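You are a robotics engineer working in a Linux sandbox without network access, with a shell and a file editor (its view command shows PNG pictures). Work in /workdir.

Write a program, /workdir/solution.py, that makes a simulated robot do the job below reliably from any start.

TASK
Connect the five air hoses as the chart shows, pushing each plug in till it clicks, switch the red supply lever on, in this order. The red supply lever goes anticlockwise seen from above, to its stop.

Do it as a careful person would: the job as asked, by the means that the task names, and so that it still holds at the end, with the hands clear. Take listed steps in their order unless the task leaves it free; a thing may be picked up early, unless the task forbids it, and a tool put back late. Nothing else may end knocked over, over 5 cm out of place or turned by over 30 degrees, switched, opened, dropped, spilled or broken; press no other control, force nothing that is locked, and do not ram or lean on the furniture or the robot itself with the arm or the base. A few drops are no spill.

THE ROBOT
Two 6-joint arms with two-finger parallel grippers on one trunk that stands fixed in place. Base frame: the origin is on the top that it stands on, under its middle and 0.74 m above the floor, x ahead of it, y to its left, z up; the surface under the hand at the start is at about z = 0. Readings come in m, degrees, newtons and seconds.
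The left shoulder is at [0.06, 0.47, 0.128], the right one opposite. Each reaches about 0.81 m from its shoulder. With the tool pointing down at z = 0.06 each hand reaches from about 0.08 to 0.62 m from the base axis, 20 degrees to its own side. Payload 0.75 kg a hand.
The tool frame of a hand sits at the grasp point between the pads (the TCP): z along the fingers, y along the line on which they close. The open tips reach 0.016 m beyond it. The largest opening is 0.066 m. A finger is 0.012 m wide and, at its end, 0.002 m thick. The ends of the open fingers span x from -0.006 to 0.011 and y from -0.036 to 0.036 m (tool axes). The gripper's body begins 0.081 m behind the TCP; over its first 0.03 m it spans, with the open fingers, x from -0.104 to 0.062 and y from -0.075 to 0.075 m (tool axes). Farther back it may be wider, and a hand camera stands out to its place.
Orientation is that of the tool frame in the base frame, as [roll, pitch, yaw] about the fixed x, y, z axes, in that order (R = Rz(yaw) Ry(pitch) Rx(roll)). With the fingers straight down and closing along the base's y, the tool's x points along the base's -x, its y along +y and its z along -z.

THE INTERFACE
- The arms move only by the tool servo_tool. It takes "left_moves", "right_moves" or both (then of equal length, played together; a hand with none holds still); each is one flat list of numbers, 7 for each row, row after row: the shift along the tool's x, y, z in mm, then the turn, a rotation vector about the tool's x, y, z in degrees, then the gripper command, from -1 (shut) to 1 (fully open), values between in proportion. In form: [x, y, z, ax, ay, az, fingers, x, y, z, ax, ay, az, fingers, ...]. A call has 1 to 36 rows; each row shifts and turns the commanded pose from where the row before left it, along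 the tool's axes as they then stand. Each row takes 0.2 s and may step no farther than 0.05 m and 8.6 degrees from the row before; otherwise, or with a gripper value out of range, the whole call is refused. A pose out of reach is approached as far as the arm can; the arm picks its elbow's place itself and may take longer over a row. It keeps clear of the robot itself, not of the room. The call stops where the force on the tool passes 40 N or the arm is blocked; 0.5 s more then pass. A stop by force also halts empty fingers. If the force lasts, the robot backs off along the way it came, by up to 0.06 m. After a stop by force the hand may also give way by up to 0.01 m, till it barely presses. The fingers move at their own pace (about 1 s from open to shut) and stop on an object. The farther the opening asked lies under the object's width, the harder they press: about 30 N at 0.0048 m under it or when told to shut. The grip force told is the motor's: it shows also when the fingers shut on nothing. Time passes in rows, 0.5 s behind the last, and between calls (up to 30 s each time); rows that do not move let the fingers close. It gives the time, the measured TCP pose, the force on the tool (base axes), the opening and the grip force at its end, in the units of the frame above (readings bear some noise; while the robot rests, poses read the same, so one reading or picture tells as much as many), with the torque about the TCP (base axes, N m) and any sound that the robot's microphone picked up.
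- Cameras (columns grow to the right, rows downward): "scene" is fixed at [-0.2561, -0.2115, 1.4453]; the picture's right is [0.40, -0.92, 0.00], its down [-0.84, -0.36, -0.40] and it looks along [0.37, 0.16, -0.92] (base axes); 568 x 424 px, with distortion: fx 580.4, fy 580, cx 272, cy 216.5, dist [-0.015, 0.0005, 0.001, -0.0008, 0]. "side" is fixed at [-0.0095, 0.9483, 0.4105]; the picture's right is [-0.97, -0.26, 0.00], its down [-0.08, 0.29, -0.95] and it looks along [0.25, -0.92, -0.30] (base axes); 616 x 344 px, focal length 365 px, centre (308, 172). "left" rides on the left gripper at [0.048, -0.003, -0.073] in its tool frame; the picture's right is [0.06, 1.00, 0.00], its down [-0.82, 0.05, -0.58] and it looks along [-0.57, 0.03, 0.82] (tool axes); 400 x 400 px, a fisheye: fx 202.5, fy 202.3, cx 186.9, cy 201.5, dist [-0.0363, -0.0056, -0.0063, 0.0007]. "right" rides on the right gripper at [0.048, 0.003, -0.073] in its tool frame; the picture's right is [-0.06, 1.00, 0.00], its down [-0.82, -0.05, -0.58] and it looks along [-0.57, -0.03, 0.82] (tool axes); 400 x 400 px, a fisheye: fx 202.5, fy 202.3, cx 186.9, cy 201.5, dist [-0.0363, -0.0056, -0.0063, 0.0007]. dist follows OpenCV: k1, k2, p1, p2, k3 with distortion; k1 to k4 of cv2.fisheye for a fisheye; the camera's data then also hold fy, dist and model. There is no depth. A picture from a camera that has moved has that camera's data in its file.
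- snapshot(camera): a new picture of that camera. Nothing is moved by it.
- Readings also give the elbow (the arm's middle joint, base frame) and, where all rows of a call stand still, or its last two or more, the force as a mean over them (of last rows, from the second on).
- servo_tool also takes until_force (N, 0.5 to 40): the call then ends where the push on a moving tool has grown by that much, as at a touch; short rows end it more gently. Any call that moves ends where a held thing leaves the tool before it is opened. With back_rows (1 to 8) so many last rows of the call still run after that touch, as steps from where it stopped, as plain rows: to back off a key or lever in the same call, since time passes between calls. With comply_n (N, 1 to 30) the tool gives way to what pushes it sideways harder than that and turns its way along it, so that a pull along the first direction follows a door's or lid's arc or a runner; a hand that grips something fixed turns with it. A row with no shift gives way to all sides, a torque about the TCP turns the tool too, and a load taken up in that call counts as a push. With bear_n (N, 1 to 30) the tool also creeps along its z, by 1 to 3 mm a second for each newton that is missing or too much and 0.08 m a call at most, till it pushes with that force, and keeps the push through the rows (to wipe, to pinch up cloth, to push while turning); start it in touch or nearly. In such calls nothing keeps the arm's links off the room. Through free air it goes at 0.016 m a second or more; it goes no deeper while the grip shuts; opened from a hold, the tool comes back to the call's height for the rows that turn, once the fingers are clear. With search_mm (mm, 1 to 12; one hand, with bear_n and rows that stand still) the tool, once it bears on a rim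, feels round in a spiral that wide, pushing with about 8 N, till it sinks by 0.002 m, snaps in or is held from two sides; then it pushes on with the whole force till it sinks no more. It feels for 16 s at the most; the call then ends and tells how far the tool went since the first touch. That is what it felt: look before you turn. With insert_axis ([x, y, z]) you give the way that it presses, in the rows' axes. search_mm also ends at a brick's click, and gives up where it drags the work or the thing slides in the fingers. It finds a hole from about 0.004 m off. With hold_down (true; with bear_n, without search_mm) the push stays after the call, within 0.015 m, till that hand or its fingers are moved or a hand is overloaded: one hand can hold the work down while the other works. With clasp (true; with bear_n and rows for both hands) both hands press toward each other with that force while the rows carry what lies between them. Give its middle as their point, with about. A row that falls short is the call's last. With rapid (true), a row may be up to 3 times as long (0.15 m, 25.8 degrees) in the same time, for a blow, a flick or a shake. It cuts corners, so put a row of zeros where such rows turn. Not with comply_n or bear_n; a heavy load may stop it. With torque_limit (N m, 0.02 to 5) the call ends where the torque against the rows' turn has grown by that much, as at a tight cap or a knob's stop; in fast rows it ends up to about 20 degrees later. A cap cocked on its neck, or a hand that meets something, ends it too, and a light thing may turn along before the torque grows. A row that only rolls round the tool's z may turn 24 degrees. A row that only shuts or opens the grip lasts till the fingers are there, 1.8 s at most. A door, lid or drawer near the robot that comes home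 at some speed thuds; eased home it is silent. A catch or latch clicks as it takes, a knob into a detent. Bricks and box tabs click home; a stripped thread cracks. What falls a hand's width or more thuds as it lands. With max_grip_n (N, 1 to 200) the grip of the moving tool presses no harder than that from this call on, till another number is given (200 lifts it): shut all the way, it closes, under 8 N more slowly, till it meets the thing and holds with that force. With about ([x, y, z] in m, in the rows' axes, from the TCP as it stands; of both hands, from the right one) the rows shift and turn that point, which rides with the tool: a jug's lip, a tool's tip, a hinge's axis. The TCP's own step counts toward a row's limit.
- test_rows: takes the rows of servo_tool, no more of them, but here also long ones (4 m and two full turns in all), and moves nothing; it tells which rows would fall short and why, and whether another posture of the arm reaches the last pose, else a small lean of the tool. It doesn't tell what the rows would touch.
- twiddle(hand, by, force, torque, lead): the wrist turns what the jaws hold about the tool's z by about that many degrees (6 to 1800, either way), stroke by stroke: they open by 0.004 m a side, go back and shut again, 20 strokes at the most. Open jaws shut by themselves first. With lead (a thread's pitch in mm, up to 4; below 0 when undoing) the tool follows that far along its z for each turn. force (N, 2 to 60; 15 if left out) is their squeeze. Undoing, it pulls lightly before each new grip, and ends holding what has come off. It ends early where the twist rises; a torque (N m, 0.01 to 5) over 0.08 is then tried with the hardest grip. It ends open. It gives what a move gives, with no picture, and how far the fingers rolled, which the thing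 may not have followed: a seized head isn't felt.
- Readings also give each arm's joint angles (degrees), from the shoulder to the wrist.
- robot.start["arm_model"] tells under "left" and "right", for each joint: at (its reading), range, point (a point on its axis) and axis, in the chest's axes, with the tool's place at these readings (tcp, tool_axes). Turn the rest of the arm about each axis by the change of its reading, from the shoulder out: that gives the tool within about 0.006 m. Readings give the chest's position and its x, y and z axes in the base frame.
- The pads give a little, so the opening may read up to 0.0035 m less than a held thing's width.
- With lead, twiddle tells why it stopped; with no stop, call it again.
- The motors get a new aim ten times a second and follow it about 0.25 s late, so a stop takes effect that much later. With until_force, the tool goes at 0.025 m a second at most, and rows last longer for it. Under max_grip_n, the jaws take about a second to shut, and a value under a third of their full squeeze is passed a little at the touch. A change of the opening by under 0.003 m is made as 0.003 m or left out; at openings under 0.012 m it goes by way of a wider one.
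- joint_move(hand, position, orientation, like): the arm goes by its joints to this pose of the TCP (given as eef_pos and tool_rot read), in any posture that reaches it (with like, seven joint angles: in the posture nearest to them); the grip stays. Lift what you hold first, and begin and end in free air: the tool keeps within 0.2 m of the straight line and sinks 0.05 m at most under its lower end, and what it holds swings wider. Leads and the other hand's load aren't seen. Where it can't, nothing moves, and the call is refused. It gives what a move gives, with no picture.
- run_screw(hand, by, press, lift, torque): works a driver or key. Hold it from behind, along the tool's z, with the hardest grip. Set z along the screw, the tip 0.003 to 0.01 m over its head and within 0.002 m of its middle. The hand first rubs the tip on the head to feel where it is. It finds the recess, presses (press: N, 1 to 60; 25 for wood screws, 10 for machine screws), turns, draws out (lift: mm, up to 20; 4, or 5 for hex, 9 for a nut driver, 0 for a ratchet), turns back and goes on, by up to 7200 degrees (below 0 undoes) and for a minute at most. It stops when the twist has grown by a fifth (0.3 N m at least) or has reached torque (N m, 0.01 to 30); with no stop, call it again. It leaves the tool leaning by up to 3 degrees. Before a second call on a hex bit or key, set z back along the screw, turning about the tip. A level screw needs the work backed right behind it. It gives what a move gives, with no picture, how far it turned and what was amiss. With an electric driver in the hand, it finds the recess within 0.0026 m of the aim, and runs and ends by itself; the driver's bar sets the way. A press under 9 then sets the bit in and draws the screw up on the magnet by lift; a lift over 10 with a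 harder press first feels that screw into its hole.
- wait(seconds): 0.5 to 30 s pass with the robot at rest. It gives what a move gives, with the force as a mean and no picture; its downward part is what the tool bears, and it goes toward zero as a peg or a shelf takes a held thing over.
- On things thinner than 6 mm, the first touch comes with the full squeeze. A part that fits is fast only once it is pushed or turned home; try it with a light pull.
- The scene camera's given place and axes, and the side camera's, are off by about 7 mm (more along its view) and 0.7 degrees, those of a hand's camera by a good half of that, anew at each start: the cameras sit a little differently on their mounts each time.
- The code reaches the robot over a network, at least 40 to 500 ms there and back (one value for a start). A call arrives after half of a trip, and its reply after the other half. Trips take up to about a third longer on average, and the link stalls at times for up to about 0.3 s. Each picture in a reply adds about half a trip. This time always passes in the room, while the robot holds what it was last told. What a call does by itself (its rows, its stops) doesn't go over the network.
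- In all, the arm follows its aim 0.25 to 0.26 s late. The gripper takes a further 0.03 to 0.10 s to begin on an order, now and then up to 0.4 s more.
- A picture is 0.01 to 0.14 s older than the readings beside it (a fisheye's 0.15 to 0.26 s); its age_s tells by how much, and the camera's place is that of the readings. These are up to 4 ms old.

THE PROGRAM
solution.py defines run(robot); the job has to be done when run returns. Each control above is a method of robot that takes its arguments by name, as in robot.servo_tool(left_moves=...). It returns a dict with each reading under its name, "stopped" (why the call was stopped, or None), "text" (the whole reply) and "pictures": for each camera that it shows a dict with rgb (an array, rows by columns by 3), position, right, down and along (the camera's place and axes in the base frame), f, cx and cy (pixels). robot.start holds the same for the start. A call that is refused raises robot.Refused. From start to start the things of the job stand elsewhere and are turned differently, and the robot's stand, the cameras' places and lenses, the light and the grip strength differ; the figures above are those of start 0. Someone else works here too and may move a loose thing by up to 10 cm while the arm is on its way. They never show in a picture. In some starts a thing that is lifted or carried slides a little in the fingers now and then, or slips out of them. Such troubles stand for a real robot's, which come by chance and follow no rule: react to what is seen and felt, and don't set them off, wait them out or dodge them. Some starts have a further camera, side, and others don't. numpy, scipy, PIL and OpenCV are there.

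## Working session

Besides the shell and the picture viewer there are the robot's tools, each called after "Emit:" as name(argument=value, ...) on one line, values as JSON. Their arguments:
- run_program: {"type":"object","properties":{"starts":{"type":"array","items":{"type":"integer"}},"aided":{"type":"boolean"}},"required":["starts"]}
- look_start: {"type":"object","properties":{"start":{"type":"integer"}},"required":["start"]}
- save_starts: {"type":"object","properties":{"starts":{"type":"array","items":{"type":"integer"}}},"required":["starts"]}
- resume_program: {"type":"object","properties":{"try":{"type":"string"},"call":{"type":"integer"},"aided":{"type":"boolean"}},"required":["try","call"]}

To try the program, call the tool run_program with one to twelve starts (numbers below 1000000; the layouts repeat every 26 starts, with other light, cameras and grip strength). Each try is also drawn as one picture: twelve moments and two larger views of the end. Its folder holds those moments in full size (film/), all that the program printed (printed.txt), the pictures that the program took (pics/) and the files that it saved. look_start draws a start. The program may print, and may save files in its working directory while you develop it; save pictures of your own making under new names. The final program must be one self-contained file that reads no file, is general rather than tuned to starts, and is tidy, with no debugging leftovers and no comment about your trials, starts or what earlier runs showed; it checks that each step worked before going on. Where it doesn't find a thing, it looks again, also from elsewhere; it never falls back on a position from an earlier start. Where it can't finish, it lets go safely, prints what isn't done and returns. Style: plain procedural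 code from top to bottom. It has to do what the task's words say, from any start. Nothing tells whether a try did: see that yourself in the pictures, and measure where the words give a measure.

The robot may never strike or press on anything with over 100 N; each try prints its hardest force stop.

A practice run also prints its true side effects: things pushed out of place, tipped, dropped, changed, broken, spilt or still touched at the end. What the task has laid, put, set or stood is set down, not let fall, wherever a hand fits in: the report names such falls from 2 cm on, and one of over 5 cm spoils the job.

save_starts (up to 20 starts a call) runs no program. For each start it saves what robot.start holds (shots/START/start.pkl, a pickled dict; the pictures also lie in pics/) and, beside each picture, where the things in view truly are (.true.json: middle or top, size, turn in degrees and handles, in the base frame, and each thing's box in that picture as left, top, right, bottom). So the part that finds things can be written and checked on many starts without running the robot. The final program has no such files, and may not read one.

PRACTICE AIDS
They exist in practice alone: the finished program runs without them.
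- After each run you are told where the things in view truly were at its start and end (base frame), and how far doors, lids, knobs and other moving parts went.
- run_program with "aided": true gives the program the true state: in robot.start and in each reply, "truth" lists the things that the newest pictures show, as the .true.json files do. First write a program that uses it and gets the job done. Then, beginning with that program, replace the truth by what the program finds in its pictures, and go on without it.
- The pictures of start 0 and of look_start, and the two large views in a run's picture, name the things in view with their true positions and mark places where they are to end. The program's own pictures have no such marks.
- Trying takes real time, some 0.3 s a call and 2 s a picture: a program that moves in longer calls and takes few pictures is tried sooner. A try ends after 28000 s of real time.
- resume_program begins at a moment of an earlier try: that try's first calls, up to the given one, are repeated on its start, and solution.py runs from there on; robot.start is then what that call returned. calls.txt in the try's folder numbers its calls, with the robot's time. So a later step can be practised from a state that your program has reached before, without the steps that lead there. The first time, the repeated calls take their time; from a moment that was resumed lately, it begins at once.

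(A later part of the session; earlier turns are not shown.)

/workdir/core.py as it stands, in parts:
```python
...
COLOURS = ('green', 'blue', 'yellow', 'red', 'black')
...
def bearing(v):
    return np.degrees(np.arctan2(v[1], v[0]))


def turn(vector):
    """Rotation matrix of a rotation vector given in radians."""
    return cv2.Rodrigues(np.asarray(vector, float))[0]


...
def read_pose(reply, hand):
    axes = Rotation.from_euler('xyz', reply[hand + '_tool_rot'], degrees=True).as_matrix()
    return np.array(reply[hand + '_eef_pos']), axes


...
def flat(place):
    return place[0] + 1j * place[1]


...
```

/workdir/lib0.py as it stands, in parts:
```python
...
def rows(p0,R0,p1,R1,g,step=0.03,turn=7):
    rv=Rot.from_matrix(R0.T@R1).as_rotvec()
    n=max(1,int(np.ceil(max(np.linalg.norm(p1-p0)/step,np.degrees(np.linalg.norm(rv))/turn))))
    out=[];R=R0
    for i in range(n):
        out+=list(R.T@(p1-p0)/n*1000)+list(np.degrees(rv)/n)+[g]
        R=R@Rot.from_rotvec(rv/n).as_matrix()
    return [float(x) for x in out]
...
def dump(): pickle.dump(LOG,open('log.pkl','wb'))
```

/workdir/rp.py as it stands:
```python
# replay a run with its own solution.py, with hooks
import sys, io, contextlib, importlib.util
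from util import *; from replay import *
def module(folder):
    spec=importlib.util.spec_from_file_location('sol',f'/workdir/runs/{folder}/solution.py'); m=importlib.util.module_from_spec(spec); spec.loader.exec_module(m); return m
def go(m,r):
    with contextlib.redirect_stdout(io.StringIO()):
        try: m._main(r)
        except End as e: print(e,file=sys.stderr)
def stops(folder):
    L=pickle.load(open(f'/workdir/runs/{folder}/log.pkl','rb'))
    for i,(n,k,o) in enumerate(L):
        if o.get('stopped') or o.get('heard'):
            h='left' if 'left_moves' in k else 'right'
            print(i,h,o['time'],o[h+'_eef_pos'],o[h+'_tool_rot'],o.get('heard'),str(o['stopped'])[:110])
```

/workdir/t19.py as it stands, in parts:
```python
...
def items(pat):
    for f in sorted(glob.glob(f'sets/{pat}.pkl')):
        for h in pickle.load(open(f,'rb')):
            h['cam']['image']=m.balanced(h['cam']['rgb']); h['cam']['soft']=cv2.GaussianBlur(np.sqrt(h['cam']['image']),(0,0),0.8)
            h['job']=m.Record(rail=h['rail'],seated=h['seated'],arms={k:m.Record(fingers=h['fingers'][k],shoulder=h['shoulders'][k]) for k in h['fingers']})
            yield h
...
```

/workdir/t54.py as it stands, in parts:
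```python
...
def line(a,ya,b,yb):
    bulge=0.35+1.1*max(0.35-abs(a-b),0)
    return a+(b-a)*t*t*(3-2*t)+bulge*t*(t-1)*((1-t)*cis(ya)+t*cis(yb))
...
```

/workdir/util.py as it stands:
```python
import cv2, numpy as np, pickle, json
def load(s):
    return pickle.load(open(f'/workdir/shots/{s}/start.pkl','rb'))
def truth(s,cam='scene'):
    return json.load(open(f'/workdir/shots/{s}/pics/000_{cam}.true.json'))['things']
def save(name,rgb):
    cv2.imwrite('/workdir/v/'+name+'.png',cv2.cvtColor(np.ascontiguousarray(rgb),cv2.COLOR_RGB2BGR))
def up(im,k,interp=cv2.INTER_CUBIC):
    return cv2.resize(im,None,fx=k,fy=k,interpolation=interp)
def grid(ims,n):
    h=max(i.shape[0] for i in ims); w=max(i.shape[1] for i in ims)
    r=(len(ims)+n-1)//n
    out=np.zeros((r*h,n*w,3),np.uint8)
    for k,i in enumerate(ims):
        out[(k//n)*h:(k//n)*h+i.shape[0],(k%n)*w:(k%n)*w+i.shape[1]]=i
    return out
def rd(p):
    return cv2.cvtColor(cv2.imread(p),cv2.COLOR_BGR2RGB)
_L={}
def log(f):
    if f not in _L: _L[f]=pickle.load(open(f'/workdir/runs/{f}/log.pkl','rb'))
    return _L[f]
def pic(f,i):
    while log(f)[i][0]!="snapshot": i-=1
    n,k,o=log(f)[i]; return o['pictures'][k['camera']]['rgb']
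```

View /workdir/runs/025_start118/film.png

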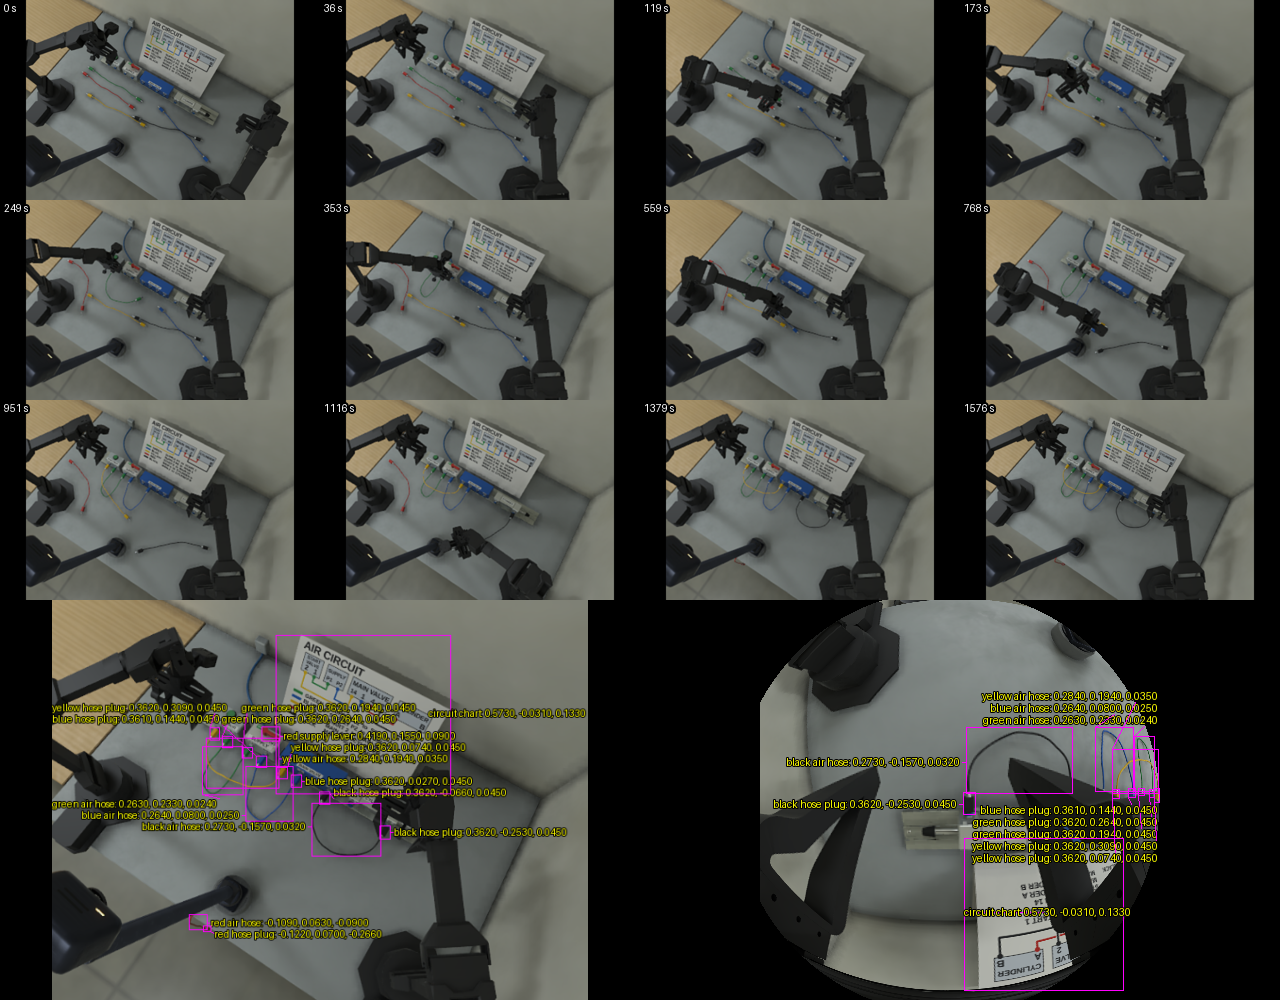

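```bash
cd /workdir; python3 - <<'E'
from util import *
lg=log('025_start118')
t=[r[2].get('truth') for r in lg if r[2].get('truth')][0]
print(t[0] if isinstance(t,list) else t)
for i in range(612,640):
    name,args,rep=lg[i][:3]
    t=rep.get('truth')
    s=''
    if t: s=[(o.get('name')[4:],np.round(o.get('middle') or o.get('position') or [0],3).tolist()) for o in t if 'red' in o.get('name','') and 'lever' not in o.get('name','')]
    print(i,name,args.get('camera',''),np.round(rep.get('left_eef_pos',[0]),3),rep.get('left_tool_rot'),rep.get('left_gripper_width'),rep.get('heard',''),s)
E
```

```text
{'name': 'green air hose', 'centre': [0.298, 0.225, 0.003], 'corners': [[0.303, 0.381, 0.008], [0.292, 0.07, 0.008], [0.292, 0.07, 0.008], [0.303, 0.381, 0.008]], 'top_z': 0.008}
612 snapshot right [0] None None  [('air hose', [0]), ('hose plug', [0]), ('hose plug', [0])]
613 snapshot left [0] None None  [('air hose', [0]), ('hose plug', [0]), ('hose plug', [0])]
614 servo_tool  [0.276 0.533 0.074] [178.9, 9.7, -94.5] 0.066  [('air hose', [0]), ('hose plug', [0]), ('hose plug', [0])]
615 snapshot left [0] None None  [('air hose', [0]), ('hose plug', [0]), ('hose plug', [0])]
616 servo_tool  [0.277 0.533 0.069] [179.1, 9.8, -95.6] 0.038  [('air hose', [0]), ('hose plug', [0]), ('hose plug', [0])]
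617 servo_tool  [0.277 0.533 0.046] [179.1, 9.8, -95.7] 0.038  [('air hose', [0]), ('hose plug', [0]), ('hose plug', [0])]
618 servo_tool  [0.278 0.534 0.026] [179.1, 9.8, -96.0] 0.038  [('air hose', [0]), ('hose plug', [0]), ('hose plug', [0])]
619 servo_tool  [0.278 0.534 0.02 ] [179.1, 9.9, -96.1] 0.038  [('air hose', [0]), ('hose plug', [0]), ('hose plug', [0])]
620 servo_tool  [0.277 0.534 0.019] [179.0, 9.8, -96.2] 0.017  [('air hose', [0]), ('hose plug', [0]), ('hose plug', [0])]
621 servo_tool  [0.273 0.534 0.051] [177.8, 9.6, -96.4] 0.017  [('air hose', [0]), ('hose plug', [0]), ('hose plug', [0])]
622 servo_tool  [ 0.146 -0.022  0.046] [179.9, 7.7, 103.5] 0.017  [('air hose', [0]), ('hose plug', [0]), ('hose plug', [0])]
623 servo_tool  [ 0.146 -0.023  0.042] [179.9, 8.2, 103.4] 0.017  [('air hose', [0]), ('hose plug', [0]), ('hose plug', [0])]
624 servo_tool  [ 0.145 -0.026  0.023] [179.9, 7.9, 103.3] 0.017  [('air hose', [0]), ('hose plug', [0]), ('hose plug', [0])]
625 servo_tool  [ 0.145 -0.027  0.02 ] [180.0, 8.2, 103.3] 0.017  [('air hose', [0]), ('hose plug', [0]), ('hose plug', [0])]
626 servo_tool  [ 0.145 -0.028  0.019] [-180.0, 8.3, 103.3] 0.017  [('air hose', [0]), ('hose plug', [0]), ('hose plug', [0])]
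627 servo_tool  [ 0.145 -0.027  0.019] [-180.0, 8.3, 103.3] 0.028  [('air hose', [0]), ('hose plug', [0]), ('hose plug', [0])]
628 servo_tool  [ 0.144 -0.022  0.036] [179.8, 6.5, 103.1] 0.028  [('air hose', [0]), ('hose plug', [0]), ('hose plug', [0])]
629 servo_tool  [0.205 0.081 0.207] [177.8, -19.6, 162.3] 0.066  [('air hose', [0]), ('hose plug', [0]), ('hose plug', [0])]
630 snapshot left [0] None None  [('air hose', [0]), ('hose plug', [0]), ('hose plug', [0])]
631 servo_tool  [0.272 0.281 0.274] [178.3, -19.4, -178.0] 0.066  [('air hose', [0]), ('hose plug', [0]), ('hose plug', [0])]
632 joint_move  [0.272 0.281 0.274] [178.3, -19.4, -178.1] 0.066  [('air hose', [0]), ('hose plug', [0]), ('hose plug', [0])]
633 snapshot left [0] None None  [('air hose', [0]), ('hose plug', [0]), ('hose plug', [0])]
634 snapshot right [0] None None  [('air hose', [0]), ('hose plug', [0]), ('hose plug', [0])]
635 servo_tool  [0.272 0.282 0.274] [178.3, -19.4, -178.1] 0.066  [('air hose', [0]), ('hose plug', [0]), ('hose plug', [0])]
636 snapshot right [0] None None  [('air hose', [0]), ('hose plug', [0]), ('hose plug', [0])]
637 servo_tool  [0.272 0.282 0.275] [178.3, -19.4, -178.1] 0.066  [('air hose', [0]), ('hose plug', [0]), ('hose plug', [0])]
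638 joint_move  [0.271 0.282 0.275] [178.3, -19.4, -178.1] 0.066  [('air hose', [0]), ('hose plug', [0]), ('hose plug', [0])]
639 servo_tool  [0.201 0.087 0.212] [177.9, -16.2, -108.1] 0.066  [('air hose', [0]), ('hose plug', [0]), ('hose plug', [0])]
```

```bash
cd /workdir; python3 story.py 025_start107 3 18
```

```text
(no output)
```

View /workdir/v/a.png

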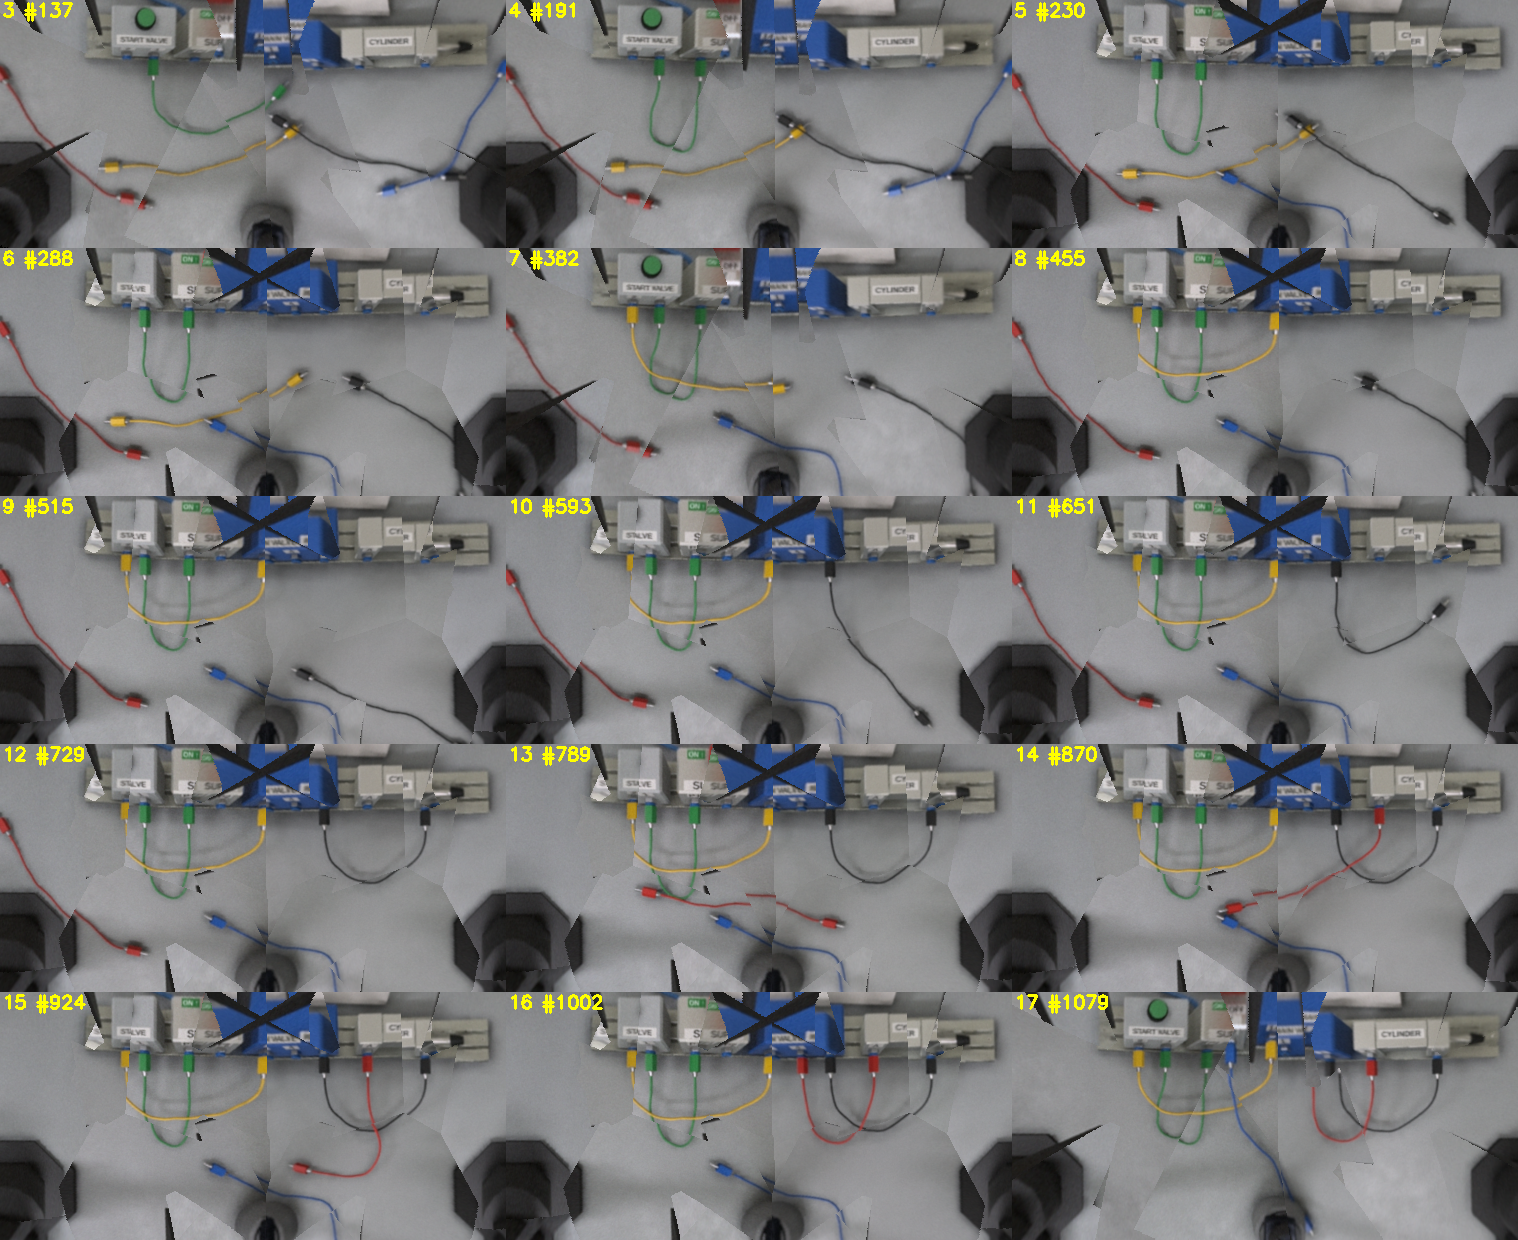

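```bash
cd /workdir; python3 - <<'E'
from util import *
lg=log('025_start118')
for i in [609,615,621,622,626,627,630,633,634,640,648]:
    name,args,rep=lg[i][:3]
    t=rep.get('truth')
    s=[(o.get('name')[4:],o.get('centre')) for o in t if 'red' in o.get('name','') and 'lever' not in o.get('name','')]
    print(i,name,args.get('camera',''),s)
E
cat state2.py t64.py
```

```text
609 snapshot right [('air hose', [0.21, 0.381, 0.003]), ('hose plug', [0.279, 0.542, 0.008]), ('hose plug', [0.069, 0.282, 0.008])]
615 snapshot left [('air hose', [0.21, 0.381, 0.003]), ('hose plug', [0.279, 0.542, 0.008]), ('hose plug', [0.069, 0.282, 0.008])]
621 servo_tool  [('air hose', [0.207, 0.382, 0.014]), ('hose plug', [0.274, 0.542, 0.04]), ('hose plug', [0.069, 0.282, 0.008])]
622 servo_tool  [('air hose', [0.03, 0.093, 0.021]), ('hose plug', [0.146, -0.033, 0.036]), ('hose plug', [-0.122, 0.176, -0.017])]
626 servo_tool  [('air hose', [0.03, 0.09, 0.006]), ('hose plug', [0.145, -0.038, 0.008]), ('hose plug', [-0.123, 0.177, -0.015])]
627 servo_tool  [('air hose', [0.009, 0.082, 0.007]), ('hose plug', [0.148, -0.035, 0.008]), ('hose plug', [-0.124, 0.174, -0.037])]
630 snapshot left [('air hose', [-0.109, 0.063, -0.09]), ('hose plug', [-0.01, 0.04, 0.008]), ('hose plug', [-0.122, 0.07, -0.266])]
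633 snapshot left [('air hose', [-0.109, 0.063, -0.09]), ('hose plug', [-0.01, 0.04, 0.008]), ('hose plug', [-0.122, 0.07, -0.266])]
634 snapshot right [('air hose', [-0.109, 0.063, -0.09]), ('hose plug', [-0.01, 0.04, 0.008]), ('hose plug', [-0.122, 0.07, -0.266])]
640 snapshot left [('air hose', [-0.109, 0.063, -0.09]), ('hose plug', [-0.01, 0.04, 0.008]), ('hose plug', [-0.122, 0.07, -0.266])]
648 snapshot left [('air hose', [-0.109, 0.063, -0.09]), ('hose plug', [-0.01, 0.04, 0.008]), ('hose plug', [-0.122, 0.07, -0.266])]
# job state for a run at a look: calibration from the replay, pictures from the log
from rp import *
import core,os
def state(f,pics,seated):
    p=f'states/{f}.pkl'
    if not os.path.exists(p):
        m=module(f); r=Replay(f)
        def hook(job,last):
            pickle.dump({k:v for k,v in vars(job).items() if k not in('robot','reply','views')},open(p,'wb')); raise End('')
        m.look_round=hook; go(m,r)
    job=core.Record(**pickle.load(open(p,'rb'))); L=log(f); job.seated={q:core.Record(colour=core.seated_end(job,q).colour) for q in seated}
    job.sightings,job.litter,cams=[],np.zeros(core.bench_grid(0,core.LITTER_STEP).shape[:2]),[]
    for i in pics:
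        core.take_readings(job,next(L[k][2] for k in range(i,0,-1) if 'left_eef_pos' in L[k][2]))
        job.robot=core.Record(snapshot=lambda camera:L[i][2]); cams.append(core.snapshot(job,job.arms[L[i][1]['camera']])); core.note_plugs(job,cams[-1])
    core.follow_hoses(job,cams); core.note_riders(job); core.note_lines(job)
    job.servers=[[a for a in job.arms.values() if core.seating_lean(job,a,q,10) is not None] for q in range(10)]
    return job,cams
from core import *; import pickle
from state2 import state; job,cams=state('024_start76',[958,960,964,968,972,976,980,984,988,992],[0,1,2,3,5,6,7,8,9])
for p in job.plugs:
    print(p.colour,p.place.round(3),round(p.yaw),p.doubt,len(p.hose),[tuple(q.place[:2].round(2).tolist()) for q in p.hose[1::4]])
    print([len(grasps(job,a,p)) for a in job.arms.values()],len(moves_for(job,p,[])),len(resting_places(job,p,[])))
    for q in p.hose[1::2]:
        q.clutter=clutter_round(q.cam,q); print(round(q.length,2),[len(grasps(job,a,q)) for a in job.arms.values()],end='; ')
for mv in sorted(moves_for(job,p,[]),key=lambda m:m.cost)[:3]: print('\n',mv.kind,round(mv.cost,1),mv.grasp.place.round(2),mv.pull.round(2),mv.grasp.angles.round())
from util import *
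ims=[]
for cam in cams:
    im=cam['rgb'].copy(); Q=[q for q in p.hose if q.cam is cam]
    for q in Q: cv2.circle(im,tuple(project(cam,q.place).round().astype(int).tolist()),1,(255,0,255),-1)
    if Q: ims.append(im)
save('a',grid(ims,3))
```

```bash
cd /workdir; cat harvest.py; ls runs | awk -F_ '{print $1}' | uniq -c; grep -l drag.pkl *.py; cat util.py | head -40
```

```text
# python3 harvest.py folder -> sets/held_<folder>.pkl
from rp import *
import copy
f=sys.argv[1]; m=module(f); r=Replay(f); H=[]; orig=m.see_held_plug
def hook(arm,cam,held,*a,**k):
    c={k:v for k,v in cam.items() if k not in('soft','image','free','things')}
    a2=copy.copy(arm); a2.fingers=None
    H.append(dict(f=f,i=r.i,arm=a2,cam=c,before=held.numbers.copy(),colour=held.colour,truth=r.truth,first=not hasattr(held,'note')))
    return orig(arm,cam,held,*a,**k)
m.see_held_plug=hook
go(m,r); pickle.dump(H,open(f'sets/held_{f}.pkl','wb')); print(f,len(H))
      1 003
      1 004
      1 005
      1 006
      1 007
      4 008
      4 009
      2 010
      4 011
      4 012
      1 013
      1 014
      1 015
      8 016
      5 017
      1 018
      1 019
     12 020
      9 021
      8 022
      9 023
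      9 024
      9 025
t52.py
t53.py
t54.py
import cv2, numpy as np, pickle, json
def load(s):
    return pickle.load(open(f'/workdir/shots/{s}/start.pkl','rb'))
def truth(s,cam='scene'):
    return json.load(open(f'/workdir/shots/{s}/pics/000_{cam}.true.json'))['things']
def save(name,rgb):
    cv2.imwrite('/workdir/v/'+name+'.png',cv2.cvtColor(np.ascontiguousarray(rgb),cv2.COLOR_RGB2BGR))
def up(im,k,interp=cv2.INTER_CUBIC):
    return cv2.resize(im,None,fx=k,fy=k,interpolation=interp)
def grid(ims,n):
    h=max(i.shape[0] for i in ims); w=max(i.shape[1] for i in ims)
    r=(len(ims)+n-1)//n
    out=np.zeros((r*h,n*w,3),np.uint8)
    for k,i in enumerate(ims):
        out[(k//n)*h:(k//n)*h+i.shape[0],(k%n)*w:(k%n)*w+i.shape[1]]=i
    return out
def rd(p):
    return cv2.cvtColor(cv2.imread(p),cv2.COLOR_BGR2RGB)
_L={}
def log(f):
    if f not in _L: _L[f]=pickle.load(open(f'/workdir/runs/{f}/log.pkl','rb'))
    return _L[f]
def pic(f,i):
    while log(f)[i][0]!="snapshot": i-=1
    n,k,o=log(f)[i]; return o['pictures'][k['camera']]['rgb']
```

```bash
cd /workdir; cat t52.py; echo -----; cat t54.py
```

```text
# data: how the other end of a loose hose moves when one end is carried
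import re,glob,pickle,numpy as np
from core import *
D=[]
for f in sorted(glob.glob('runs/02[01]_*/dev.txt')+glob.glob('runs/01[6-9]_*/dev.txt')):
    L=open(f).read().splitlines(); s=int(re.search(r'start(\d+)',f)[1])%26
    rail=np.array([0.369 if s in(2,3,24) else 0.319 if s==12 else 0.419,0.119 if s in (3,18,20) else 0.169,0])
    look=None; mv=None
    for l in L:
        t=l.strip()
        if t.startswith('look'):
            new=[(c,float(x),float(y),float(a)) for c,x,y,a in re.findall(r'(\w+)\((\S+?),(\S+?),(\S+?)\)',t)]
            if mv and look and mv['ok']:
                c=mv['colour'][:3]; b=[p for p in look if p[0]==c]; a=[p for p in new if p[0]==c]
                if len(b)==2:
                    b.sort(key=lambda p:np.hypot(p[1]-mv['at'][0],p[2]-mv['at'][1]))
                    if 'port' in mv and len(a)==1: D.append(dict(mv,f=f,rail=rail,plug=b[0],mate=b[1],after=a[0]))
                    elif 'spot' in mv and len(a)==2:
                        a.sort(key=lambda p:np.hypot(p[1]-mv['spot'][0],p[2]-mv['spot'][1]))
                        if np.hypot(a[0][1]-mv['spot'][0],a[0][2]-mv['spot'][1])<0.04: D.append(dict(mv,f=f,rail=rail,plug=b[0],mate=b[1],after=a[1],laid=a[0]))
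            look=new; mv=None
        g=re.match(r'\d+ (left|right) (\w+) \[(.*?)\] \[(.*?)\].*-> (.*)',t)
        if g:
            mv=dict(hand=g[1],colour=g[2],at=np.array(g[3].split(),float),angles=np.array(g[4].split(),float),ok=True); r=g[5].replace('PINNED','').strip()
            if r in PORT_NAMES: mv['port']=PORT_NAMES.index(r)
            elif 'TUG' in r: mv['ok']=False
            else: mv['spot']=np.array(re.findall(r'-?\d+\.?\d*',r),float)
        if mv and (t.startswith(('NOT','not seen')) or 'force' in t): mv['ok']=False
pickle.dump(D,open('drag.pkl','wb'))
for kind in ('port','spot'):
    E=[]
    for d in D:
        if kind in d:
            job=Record(rail=d['rail']); m=Record(place=np.r_[d['mate'][1:3],LYING_Z],yaw=d['mate'][3],colour='x')
            p=dragged(m,*(way_to_port(job,d['port']) if kind=='port' else [np.r_[d['spot'][:2],0]]))
            E.append((np.hypot(*(p.place[:2]-d['after'][1:3])),abs(wrapped(p.yaw-d['after'][3])),np.hypot(*(np.array(d['mate'][1:3])-d['after'][1:3]))))
    print(kind,len(E),np.percentile(E,[50,75,90],axis=0).round(3).tolist())
-----
import pickle,numpy as np
from core import *
from scipy.optimize import differential_evolution
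D=pickle.load(open('drag.pkl','rb'))
cis=lambda a: np.exp(1j*np.radians(a))
N=10; t=np.linspace(0,1,N+1)
def line(a,ya,b,yb):
    bulge=0.35+1.1*max(0.35-abs(a-b),0)
    return a+(b-a)*t*t*(3-2*t)+bulge*t*(t-1)*((1-t)*cis(ya)+t*cis(yb))
def path(d,T=16):
    p0=complex(*d['plug'][1:3]); rail=d['rail']; o=complex(rail[0],rail[1])
    rev=abs(wrapped(d['angles'][0]-d['plug'][3]))>90
    y0=d['angles'][0]+180*rev; y0+=wrapped(d['plug'][3]-y0)
    if 'port' in d: end=o+complex(PORT_X-BODY_HALF,PORT_Y[d['port']]); y1=180*rev
    else: end=complex(*d['spot'][:2]); y1=y0+d['spot'][2]-wrapped(d['plug'][3])
    s,e=p0-o,end-o; u=np.linspace(0,1,T+1)[1:]
    across=np.minimum(u/0.7,1)
    x=s.real+(e-s).real*u; y=s.imag+(e-s).imag*across
    out=np.minimum(np.minimum(u,1-u)/0.3,1)*(abs((e-s).imag)>0.06)
    x=x+out*np.minimum(LANE_X+0.03-x,0)
    return o+x+1j*y,y0+(y1-y0)*np.minimum(u/0.85,1)
PP=np.array([path(d) for d in D]); P,Y=PP[:,0],PP[:,1].real
S=np.array([line(complex(*d['plug'][1:3]),d['plug'][3],complex(*d['mate'][1:3]),d['mate'][3]) for d in D])
after=np.array([complex(*d['after'][1:3]) for d in D]); ay=np.array([d['after'][3] for d in D]); isport=np.array(['port' in d for d in D])

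def sim(x):
    L,a0,a1,k,look=x; c=S.copy(); seg=L/N
    lim=np.radians(a0+(a1-a0)*np.arange(N)/N)
    for t in range(P.shape[1]):
        g=c+look*np.gradient(c,axis=1); c[:,0]=P[:,t]; way=-cis(Y[:,t])
        for i in range(N):
            b=np.angle((g[:,i+1]-c[:,i])/way); cl=np.clip(b,-lim[i],lim[i]); way=way*np.exp(1j*(cl+k*(b-cl))); c[:,i+1]=c[:,i]+seg*way
    return abs(c[:,-1]-after),abs(wrapped(np.degrees(np.angle(way))-ay))
def sim2(x):
    # smoothing model: follow, then bend less near the hand
    L,k0,k1,look,p=x; c=S.copy(); seg=L/N
    k=k0+(k1-k0)*(np.arange(N)/(N-1))**p
    for t in range(P.shape[1]):
        g=c+look*np.gradient(c,axis=1); c[:,0]=P[:,t]; way=-cis(Y[:,t])
        for i in range(N):
            way=way*np.exp(1j*k[i]*np.angle((g[:,i+1]-c[:,i])/way)); c[:,i+1]=c[:,i]+seg*way
    return abs(c[:,-1]-after),abs(wrapped(np.degrees(np.angle(way))-ay))
for f,B in ((sim,[(0.32,0.37),(0,60),(2,60),(0,0.95),(0,3)]),(sim2,[(0.33,0.37),(0,1),(0.2,1.2),(0,3),(0.2,2)])):
    def loss(x):
        e,a=f(x); return np.mean(np.sqrt(e**2+0.01**2)+np.minimum(a,90)*0.0004)
    r=differential_evolution(loss,B,maxiter=40,popsize=12,seed=1,polish=False); x=r.x
    print(np.round(x,3),loss(x)); e,a=f(x)
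    for m in (isport,~isport): print(np.percentile(e[m],[50,75,90]).round(3),np.percentile(a[m],[50,75,90]).round())
```

```bash
cd /workdir; cat > t65.py <<'E'
# data: true motion of the trailing plug for each carry of a loose hose, with the hand's commanded path
import glob,pickle,numpy as np,gc
from core import *
import util
D=[]
def plugs_of(t,colour):
    out=[]
    for o in t or []:
        if o['name']==colour+' hose plug': out.append(o)
    return out
for f in sorted(glob.glob('runs/02[0-5]_*/log.pkl')):
    try: L=pickle.load(open(f,'rb'))
    except Exception as e: print(f,e); continue
    if not D:
        print([o for o in L[0][2]['truth'] if 'plug' in o['name']][0])
    ev=[]
    for i,(name,args,rep) in enumerate(L):
        ev.append((name,{k:v for k,v in args.items()},{k:v for k,v in rep.items() if k in('truth','left_eef_pos','right_eef_pos','left_tool_rot','right_tool_rot','left_gripper_width','right_gripper_width','stopped','time')}))
    pickle.dump(ev,open('sets/ev_%s.pkl'%f.split('/')[1],'wb')); D.append(f); del L; gc.collect()
print(len(D))
E
python3 t65.py
```

```text
{'name': 'green hose plug', 'centre': [0.235, 0.415, 0.008], 'size': [0.016, 0.018, 0.042], 'yaw': 90.0, 'tilt': 90, 'foot_top_z': [0.0, 0.016]}
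35
```

```bash
cd /workdir; cat > t66.py <<'E'
import glob,pickle,numpy as np,re
from core import *
def hose_state(t,colour):
    P=[np.array(o['centre']) for o in t or [] if o['name']==colour+' hose plug']; H=[o for o in t or [] if o['name']==colour+' air hose']
    if len(P)!=2 or not H or 'corners' not in H[0]: return None
    E=np.array(H[0]['corners'])[:2]
    if np.linalg.norm(E[0]-P[0])+np.linalg.norm(E[1]-P[1])>np.linalg.norm(E[1]-P[0])+np.linalg.norm(E[0]-P[1]): E=E[::-1]
    return P,E,np.array(H[0]['centre'])
D=[]; shown=0
for f in sorted(glob.glob('sets/ev_*.pkl')):
    ev=pickle.load(open(f,'rb')); last={}
    for i,(name,args,rep) in enumerate(ev):
        if name=='servo_tool' and last:
            hand='left' if 'left_moves' in args else 'right'; rows=np.reshape(args[hand+'_moves'],(-1,7))
            if len(rows)>=4 and 0.012<last[hand+'_gripper_width']<0.022 and 0.012<rep[hand+'_gripper_width']<0.022 and rows[0,6]<-0.9 and np.linalg.norm(rows[:,:3],axis=1).sum()>60:
                place,axes=read_pose(last,hand); path=[(place,axes)]
                for r in rows:
                    place=place+axes@r[:3]/1000; axes=axes@turn(np.radians(r[3:6])); path.append((place,axes))
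                for c in COLOURS:
                    s=hose_state(last['truth'],c); e=hose_state(rep['truth'],c)
                    if s and e and min(np.linalg.norm(p-path[0][0]) for p in s[0])<0.025:
                        k=int(np.argmin([np.linalg.norm(p-path[0][0]) for p in s[0]])); end=read_pose(rep,hand)[0]; k2=int(np.argmin([np.linalg.norm(p-end) for p in e[0]]))
                        if not shown: print(s,e); shown=1
                        D.append(dict(f=f[8:-4],i=i,colour=c,stopped=rep['stopped'],P=np.array([s[0][k],s[0][1-k]]),E=s[1][[k,1-k]],mid=s[2],P2=np.array([e[0][k2],e[0][1-k2]]),E2=e[1][[k2,1-k2]],mid2=e[2],
                                      path=np.array([p for p,a in path]),yaw=np.unwrap([bearing(-a[:,0]) for p,a in path],period=360)))
        if 'left_eef_pos' in rep: last=rep
pickle.dump(D,open('drag2.pkl','wb')); print(len(D),sum(d['P'][1][2]<0.02 for d in D))
for d in D:
    if d['P'][1][2]<0.02 and d['P2'][1][0]<0.05: print(d['f'],d['i'],d['colour'],d['P'][:,:2].round(2).tolist(),'->',d['P2'][:,:2].round(2).tolist(),round(d['yaw'][-1]-d['yaw'][0]))
print(np.percentile([np.linalg.norm(d['P'][1]-d['E'][1]) for d in D],[5,50,95]))
E
python3 t66.py
```

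```text
([array([ 0.183, -0.126,  0.034]), array([ 0.183, -0.489,  0.008])], array([[ 0.181, -0.153,  0.035],
       [ 0.184, -0.462,  0.008]]), array([ 0.183, -0.307,  0.012])) ([array([ 0.046, -0.185,  0.042]), array([ 0.187, -0.505,  0.008])], array([[ 0.057, -0.21 ,  0.042],
       [ 0.188, -0.478,  0.008]]), array([ 0.136, -0.339,  0.015]))
735 414
022_start12 596 red [[0.08, -0.08], [0.05, 0.26]] -> [[0.19, -0.14], [0.03, 0.14]] 69
022_start22 375 blue [[0.2, -0.4], [0.12, -0.06]] -> [[0.3, 0.02], [0.03, 0.19]] 94
022_start22 396 blue [[0.36, 0.03], [0.04, 0.18]] -> [[0.36, 0.03], [0.04, 0.18]] 6
022_start8 534 green [[0.3, 0.5], [0.05, 0.24]] -> [[0.29, 0.26], [-0.04, 0.13]] -47
023_start26 260 blue [[0.28, 0.08], [0.04, -0.16]] -> [[0.17, 0.14], [0.03, -0.17]] -6
023_start26 408 red [[0.34, 0.42], [0.04, 0.25]] -> [[0.2, -0.07], [0.0, 0.22]] -124
023_start29 545 yellow [[0.2, 0.39], [0.04, 0.21]] -> [[0.25, 0.26], [0.04, 0.21]] -80
023_start50 390 blue [[0.1, 0.07], [0.04, -0.29]] -> [[0.24, 0.15], [0.05, -0.12]] -78
023_start51 308 blue [[0.24, -0.39], [0.11, -0.06]] -> [[0.29, 0.03], [0.04, 0.13]] 73
023_start51 329 blue [[0.36, 0.03], [0.03, 0.13]] -> [[0.36, 0.03], [0.03, 0.13]] 6
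024_start34 554 yellow [[0.26, 0.45], [0.05, 0.16]] -> [[0.29, 0.31], [0.02, 0.11]] -44
024_start45 521 yellow [[0.26, 0.53], [0.1, 0.21]] -> [[0.29, 0.31], [0.04, 0.08]] -75
024_start48 376 blue [[0.2, -0.4], [0.12, -0.06]] -> [[0.3, 0.02], [0.04, 0.2]] 94
024_start48 393 blue [[0.35, 0.03], [0.03, 0.19]] -> [[0.31, 0.03], [0.02, 0.21]] 1
024_start48 409 blue [[0.35, 0.03], [0.03, 0.2]] -> [[0.31, 0.03], [0.02, 0.21]] 1
024_start48 425 blue [[0.35, 0.03], [0.03, 0.2]] -> [[0.31, 0.03], [0.02, 0.21]] 1
024_start48 455 blue [[0.35, 0.03], [0.04, 0.2]] -> [[0.31, 0.02], [0.02, 0.21]] 1
024_start48 485 blue [[0.35, 0.03], [0.04, 0.2]] -> [[0.31, 0.02], [0.02, 0.22]] 1
024_start48 501 blue [[0.35, 0.03], [0.04, 0.2]] -> [[0.31, 0.02], [0.03, 0.22]] 1
024_start48 517 blue [[0.35, 0.03], [0.04, 0.2]] -> [[0.31, 0.02], [0.02, 0.22]] 1
024_start55 219 blue [[0.32, -0.46], [0.08, -0.22]] -> [[0.14, -0.03], [-0.1, -0.12]] 68
024_start55 333 black [[0.19, -0.16], [-0.06, -0.36]] -> [[0.2, -0.34], [-0.08, -0.37]] -28
024_start55 855 black [[0.18, -0.27], [-0.11, -0.37]] -> [[0.24, -0.12], [-0.06, -0.3]] -40
024_start55 1071 blue [[0.14, -0.02], [-0.1, -0.12]] -> [[0.24, 0.1], [-0.06, -0.08]] -65
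024_start55 1096 blue [[0.3, 0.09], [-0.02, -0.05]] -> [[0.26, 0.09], [-0.04, -0.06]] -4
024_start55 1109 blue [[0.24, 0.1], [-0.06, -0.07]] -> [[0.14, 0.15], [-0.08, -0.08]] 82
024_start66 545 black [[0.3, -0.43], [0.05, -0.19]] -> [[0.29, -0.25], [-0.04, -0.12]] 76
024_start76 572 green [[0.17, -0.19], [0.12, -0.23]] -> [[0.12, 0.09], [0.03, 0.08]] -121
024_start78 236 blue [[0.28, 0.08], [0.04, -0.15]] -> [[0.17, 0.14], [0.03, -0.17]] -7
025_start104 282 blue [[0.28, 0.08], [0.04, -0.15]] -> [[0.17, 0.14], [0.03, -0.17]] -7
025_start104 432 red [[0.34, 0.41], [0.04, 0.25]] -> [[0.23, -0.03], [-0.0, 0.23]] -115
025_start107 220 blue [[0.32, -0.47], [0.08, -0.22]] -> [[0.12, 0.1], [-0.1, -0.14]] 78
025_start107 505 black [[0.19, -0.17], [-0.06, -0.38]] -> [[0.12, -0.07], [-0.05, -0.39]] -8
025_start107 564 black [[0.11, -0.07], [-0.05, -0.39]] -> [[0.24, -0.12], [-0.02, -0.34]] -66
025_start107 1053 blue [[0.11, 0.11], [-0.1, -0.14]] -> [[0.24, 0.1], [-0.05, -0.09]] -66
025_start108 551 blue [[0.1, -0.3], [0.06, 0.05]] -> [[0.3, 0.02], [0.01, 0.14]] 73
025_start108 572 blue [[0.36, 0.03], [0.02, 0.13]] -> [[0.36, 0.03], [0.02, 0.13]] 6
025_start116 635 red [[0.08, -0.07], [0.05, 0.26]] -> [[0.11, -0.08], [0.05, 0.26]] -62
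025_start116 670 red [[0.11, -0.08], [0.04, 0.27]] -> [[0.19, -0.14], [0.04, 0.14]] 92
025_start118 527 black [[0.24, -0.41], [0.05, -0.11]] -> [[0.29, -0.26], [0.02, -0.05]] 77
025_start118 622 red [[0.27, 0.54], [0.07, 0.28]] -> [[0.15, -0.03], [-0.12, 0.18]] -160
[0.02657066 0.0420238  0.33433275]
```

```bash
cd /workdir; cat > t67.py <<'E'
import pickle,numpy as np,cv2
from core import *
from util import *
D=[d for d in pickle.load(open('drag2.pkl','rb')) if d['P'][1][2]<0.012 and d['P2'][1][2]<0.012 and np.linalg.norm(d['path'][-1]-d['path'][0])>0.06 and not d['stopped']]
print(len(D))
im=np.full((900,900,3),255,np.uint8)
def px(z): return (int(450+z.imag*1100),int(480-z.real*1100))
for r in (0.1,0.2,0.3,0.365): cv2.circle(im,px(0j),int(r*1100),(200,200,200),1)
ok=[]
for d in D:
    a=flat(d['E2'][0])-flat(d['P2'][0]); b=flat(d['E'][0])-flat(d['P'][0]); m=flat(d['E2'][1])-flat(d['P2'][1]); m0=flat(d['E'][1])-flat(d['P'][1])
    if max(abs(a),abs(b),abs(m),abs(m0))>0.05: continue
    ok.append(d); z=(flat(d['P2'][1])-flat(d['P2'][0]))/(a/abs(a)); moved=abs(flat(d['P2'][1])-flat(d['P'][1]))
    cv2.circle(im,px(z),3,(255,0,0) if moved>0.03 else (0,0,255),-1); cv2.line(im,px(z),px(z+m/(a/abs(a))),(0,150,0),1)
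print(len(ok)); save('a',im)
print(np.percentile([abs(flat(d['E'][0])-flat(d['P'][0])) for d in ok],[5,50,95]))
bad=[d for d in D if not any(d is o for o in ok)]
for d in bad[:3]: print(d['P'],d['E'],d['P2'],d['E2'])
E
python3 t67.py
```

```text
349
57
[0.02623355 0.027      0.02732756]
[[0.162 0.171 0.037]
 [0.237 0.527 0.008]] [[0.167 0.197 0.037]
 [0.167 0.197 0.037]] [[0.045 0.248 0.043]
 [0.252 0.545 0.008]] [[0.06  0.271 0.044]
 [0.06  0.271 0.044]]
[[0.232 0.417 0.043]
 [0.201 0.055 0.008]] [[0.203 0.082 0.008]
 [0.203 0.082 0.008]] [[0.193 0.266 0.044]
 [0.223 0.04  0.008]] [[0.106 0.247 0.027]
 [0.18  0.068 0.006]]
[[ 0.084  0.193  0.038]
 [ 0.086 -0.169  0.008]] [[ 0.076  0.167  0.037]
 [ 0.086 -0.142  0.008]] [[ 0.193 -0.064  0.034]
 [ 0.083 -0.182  0.008]] [[ 0.088  0.013  0.012]
 [ 0.083 -0.155  0.008]]
```

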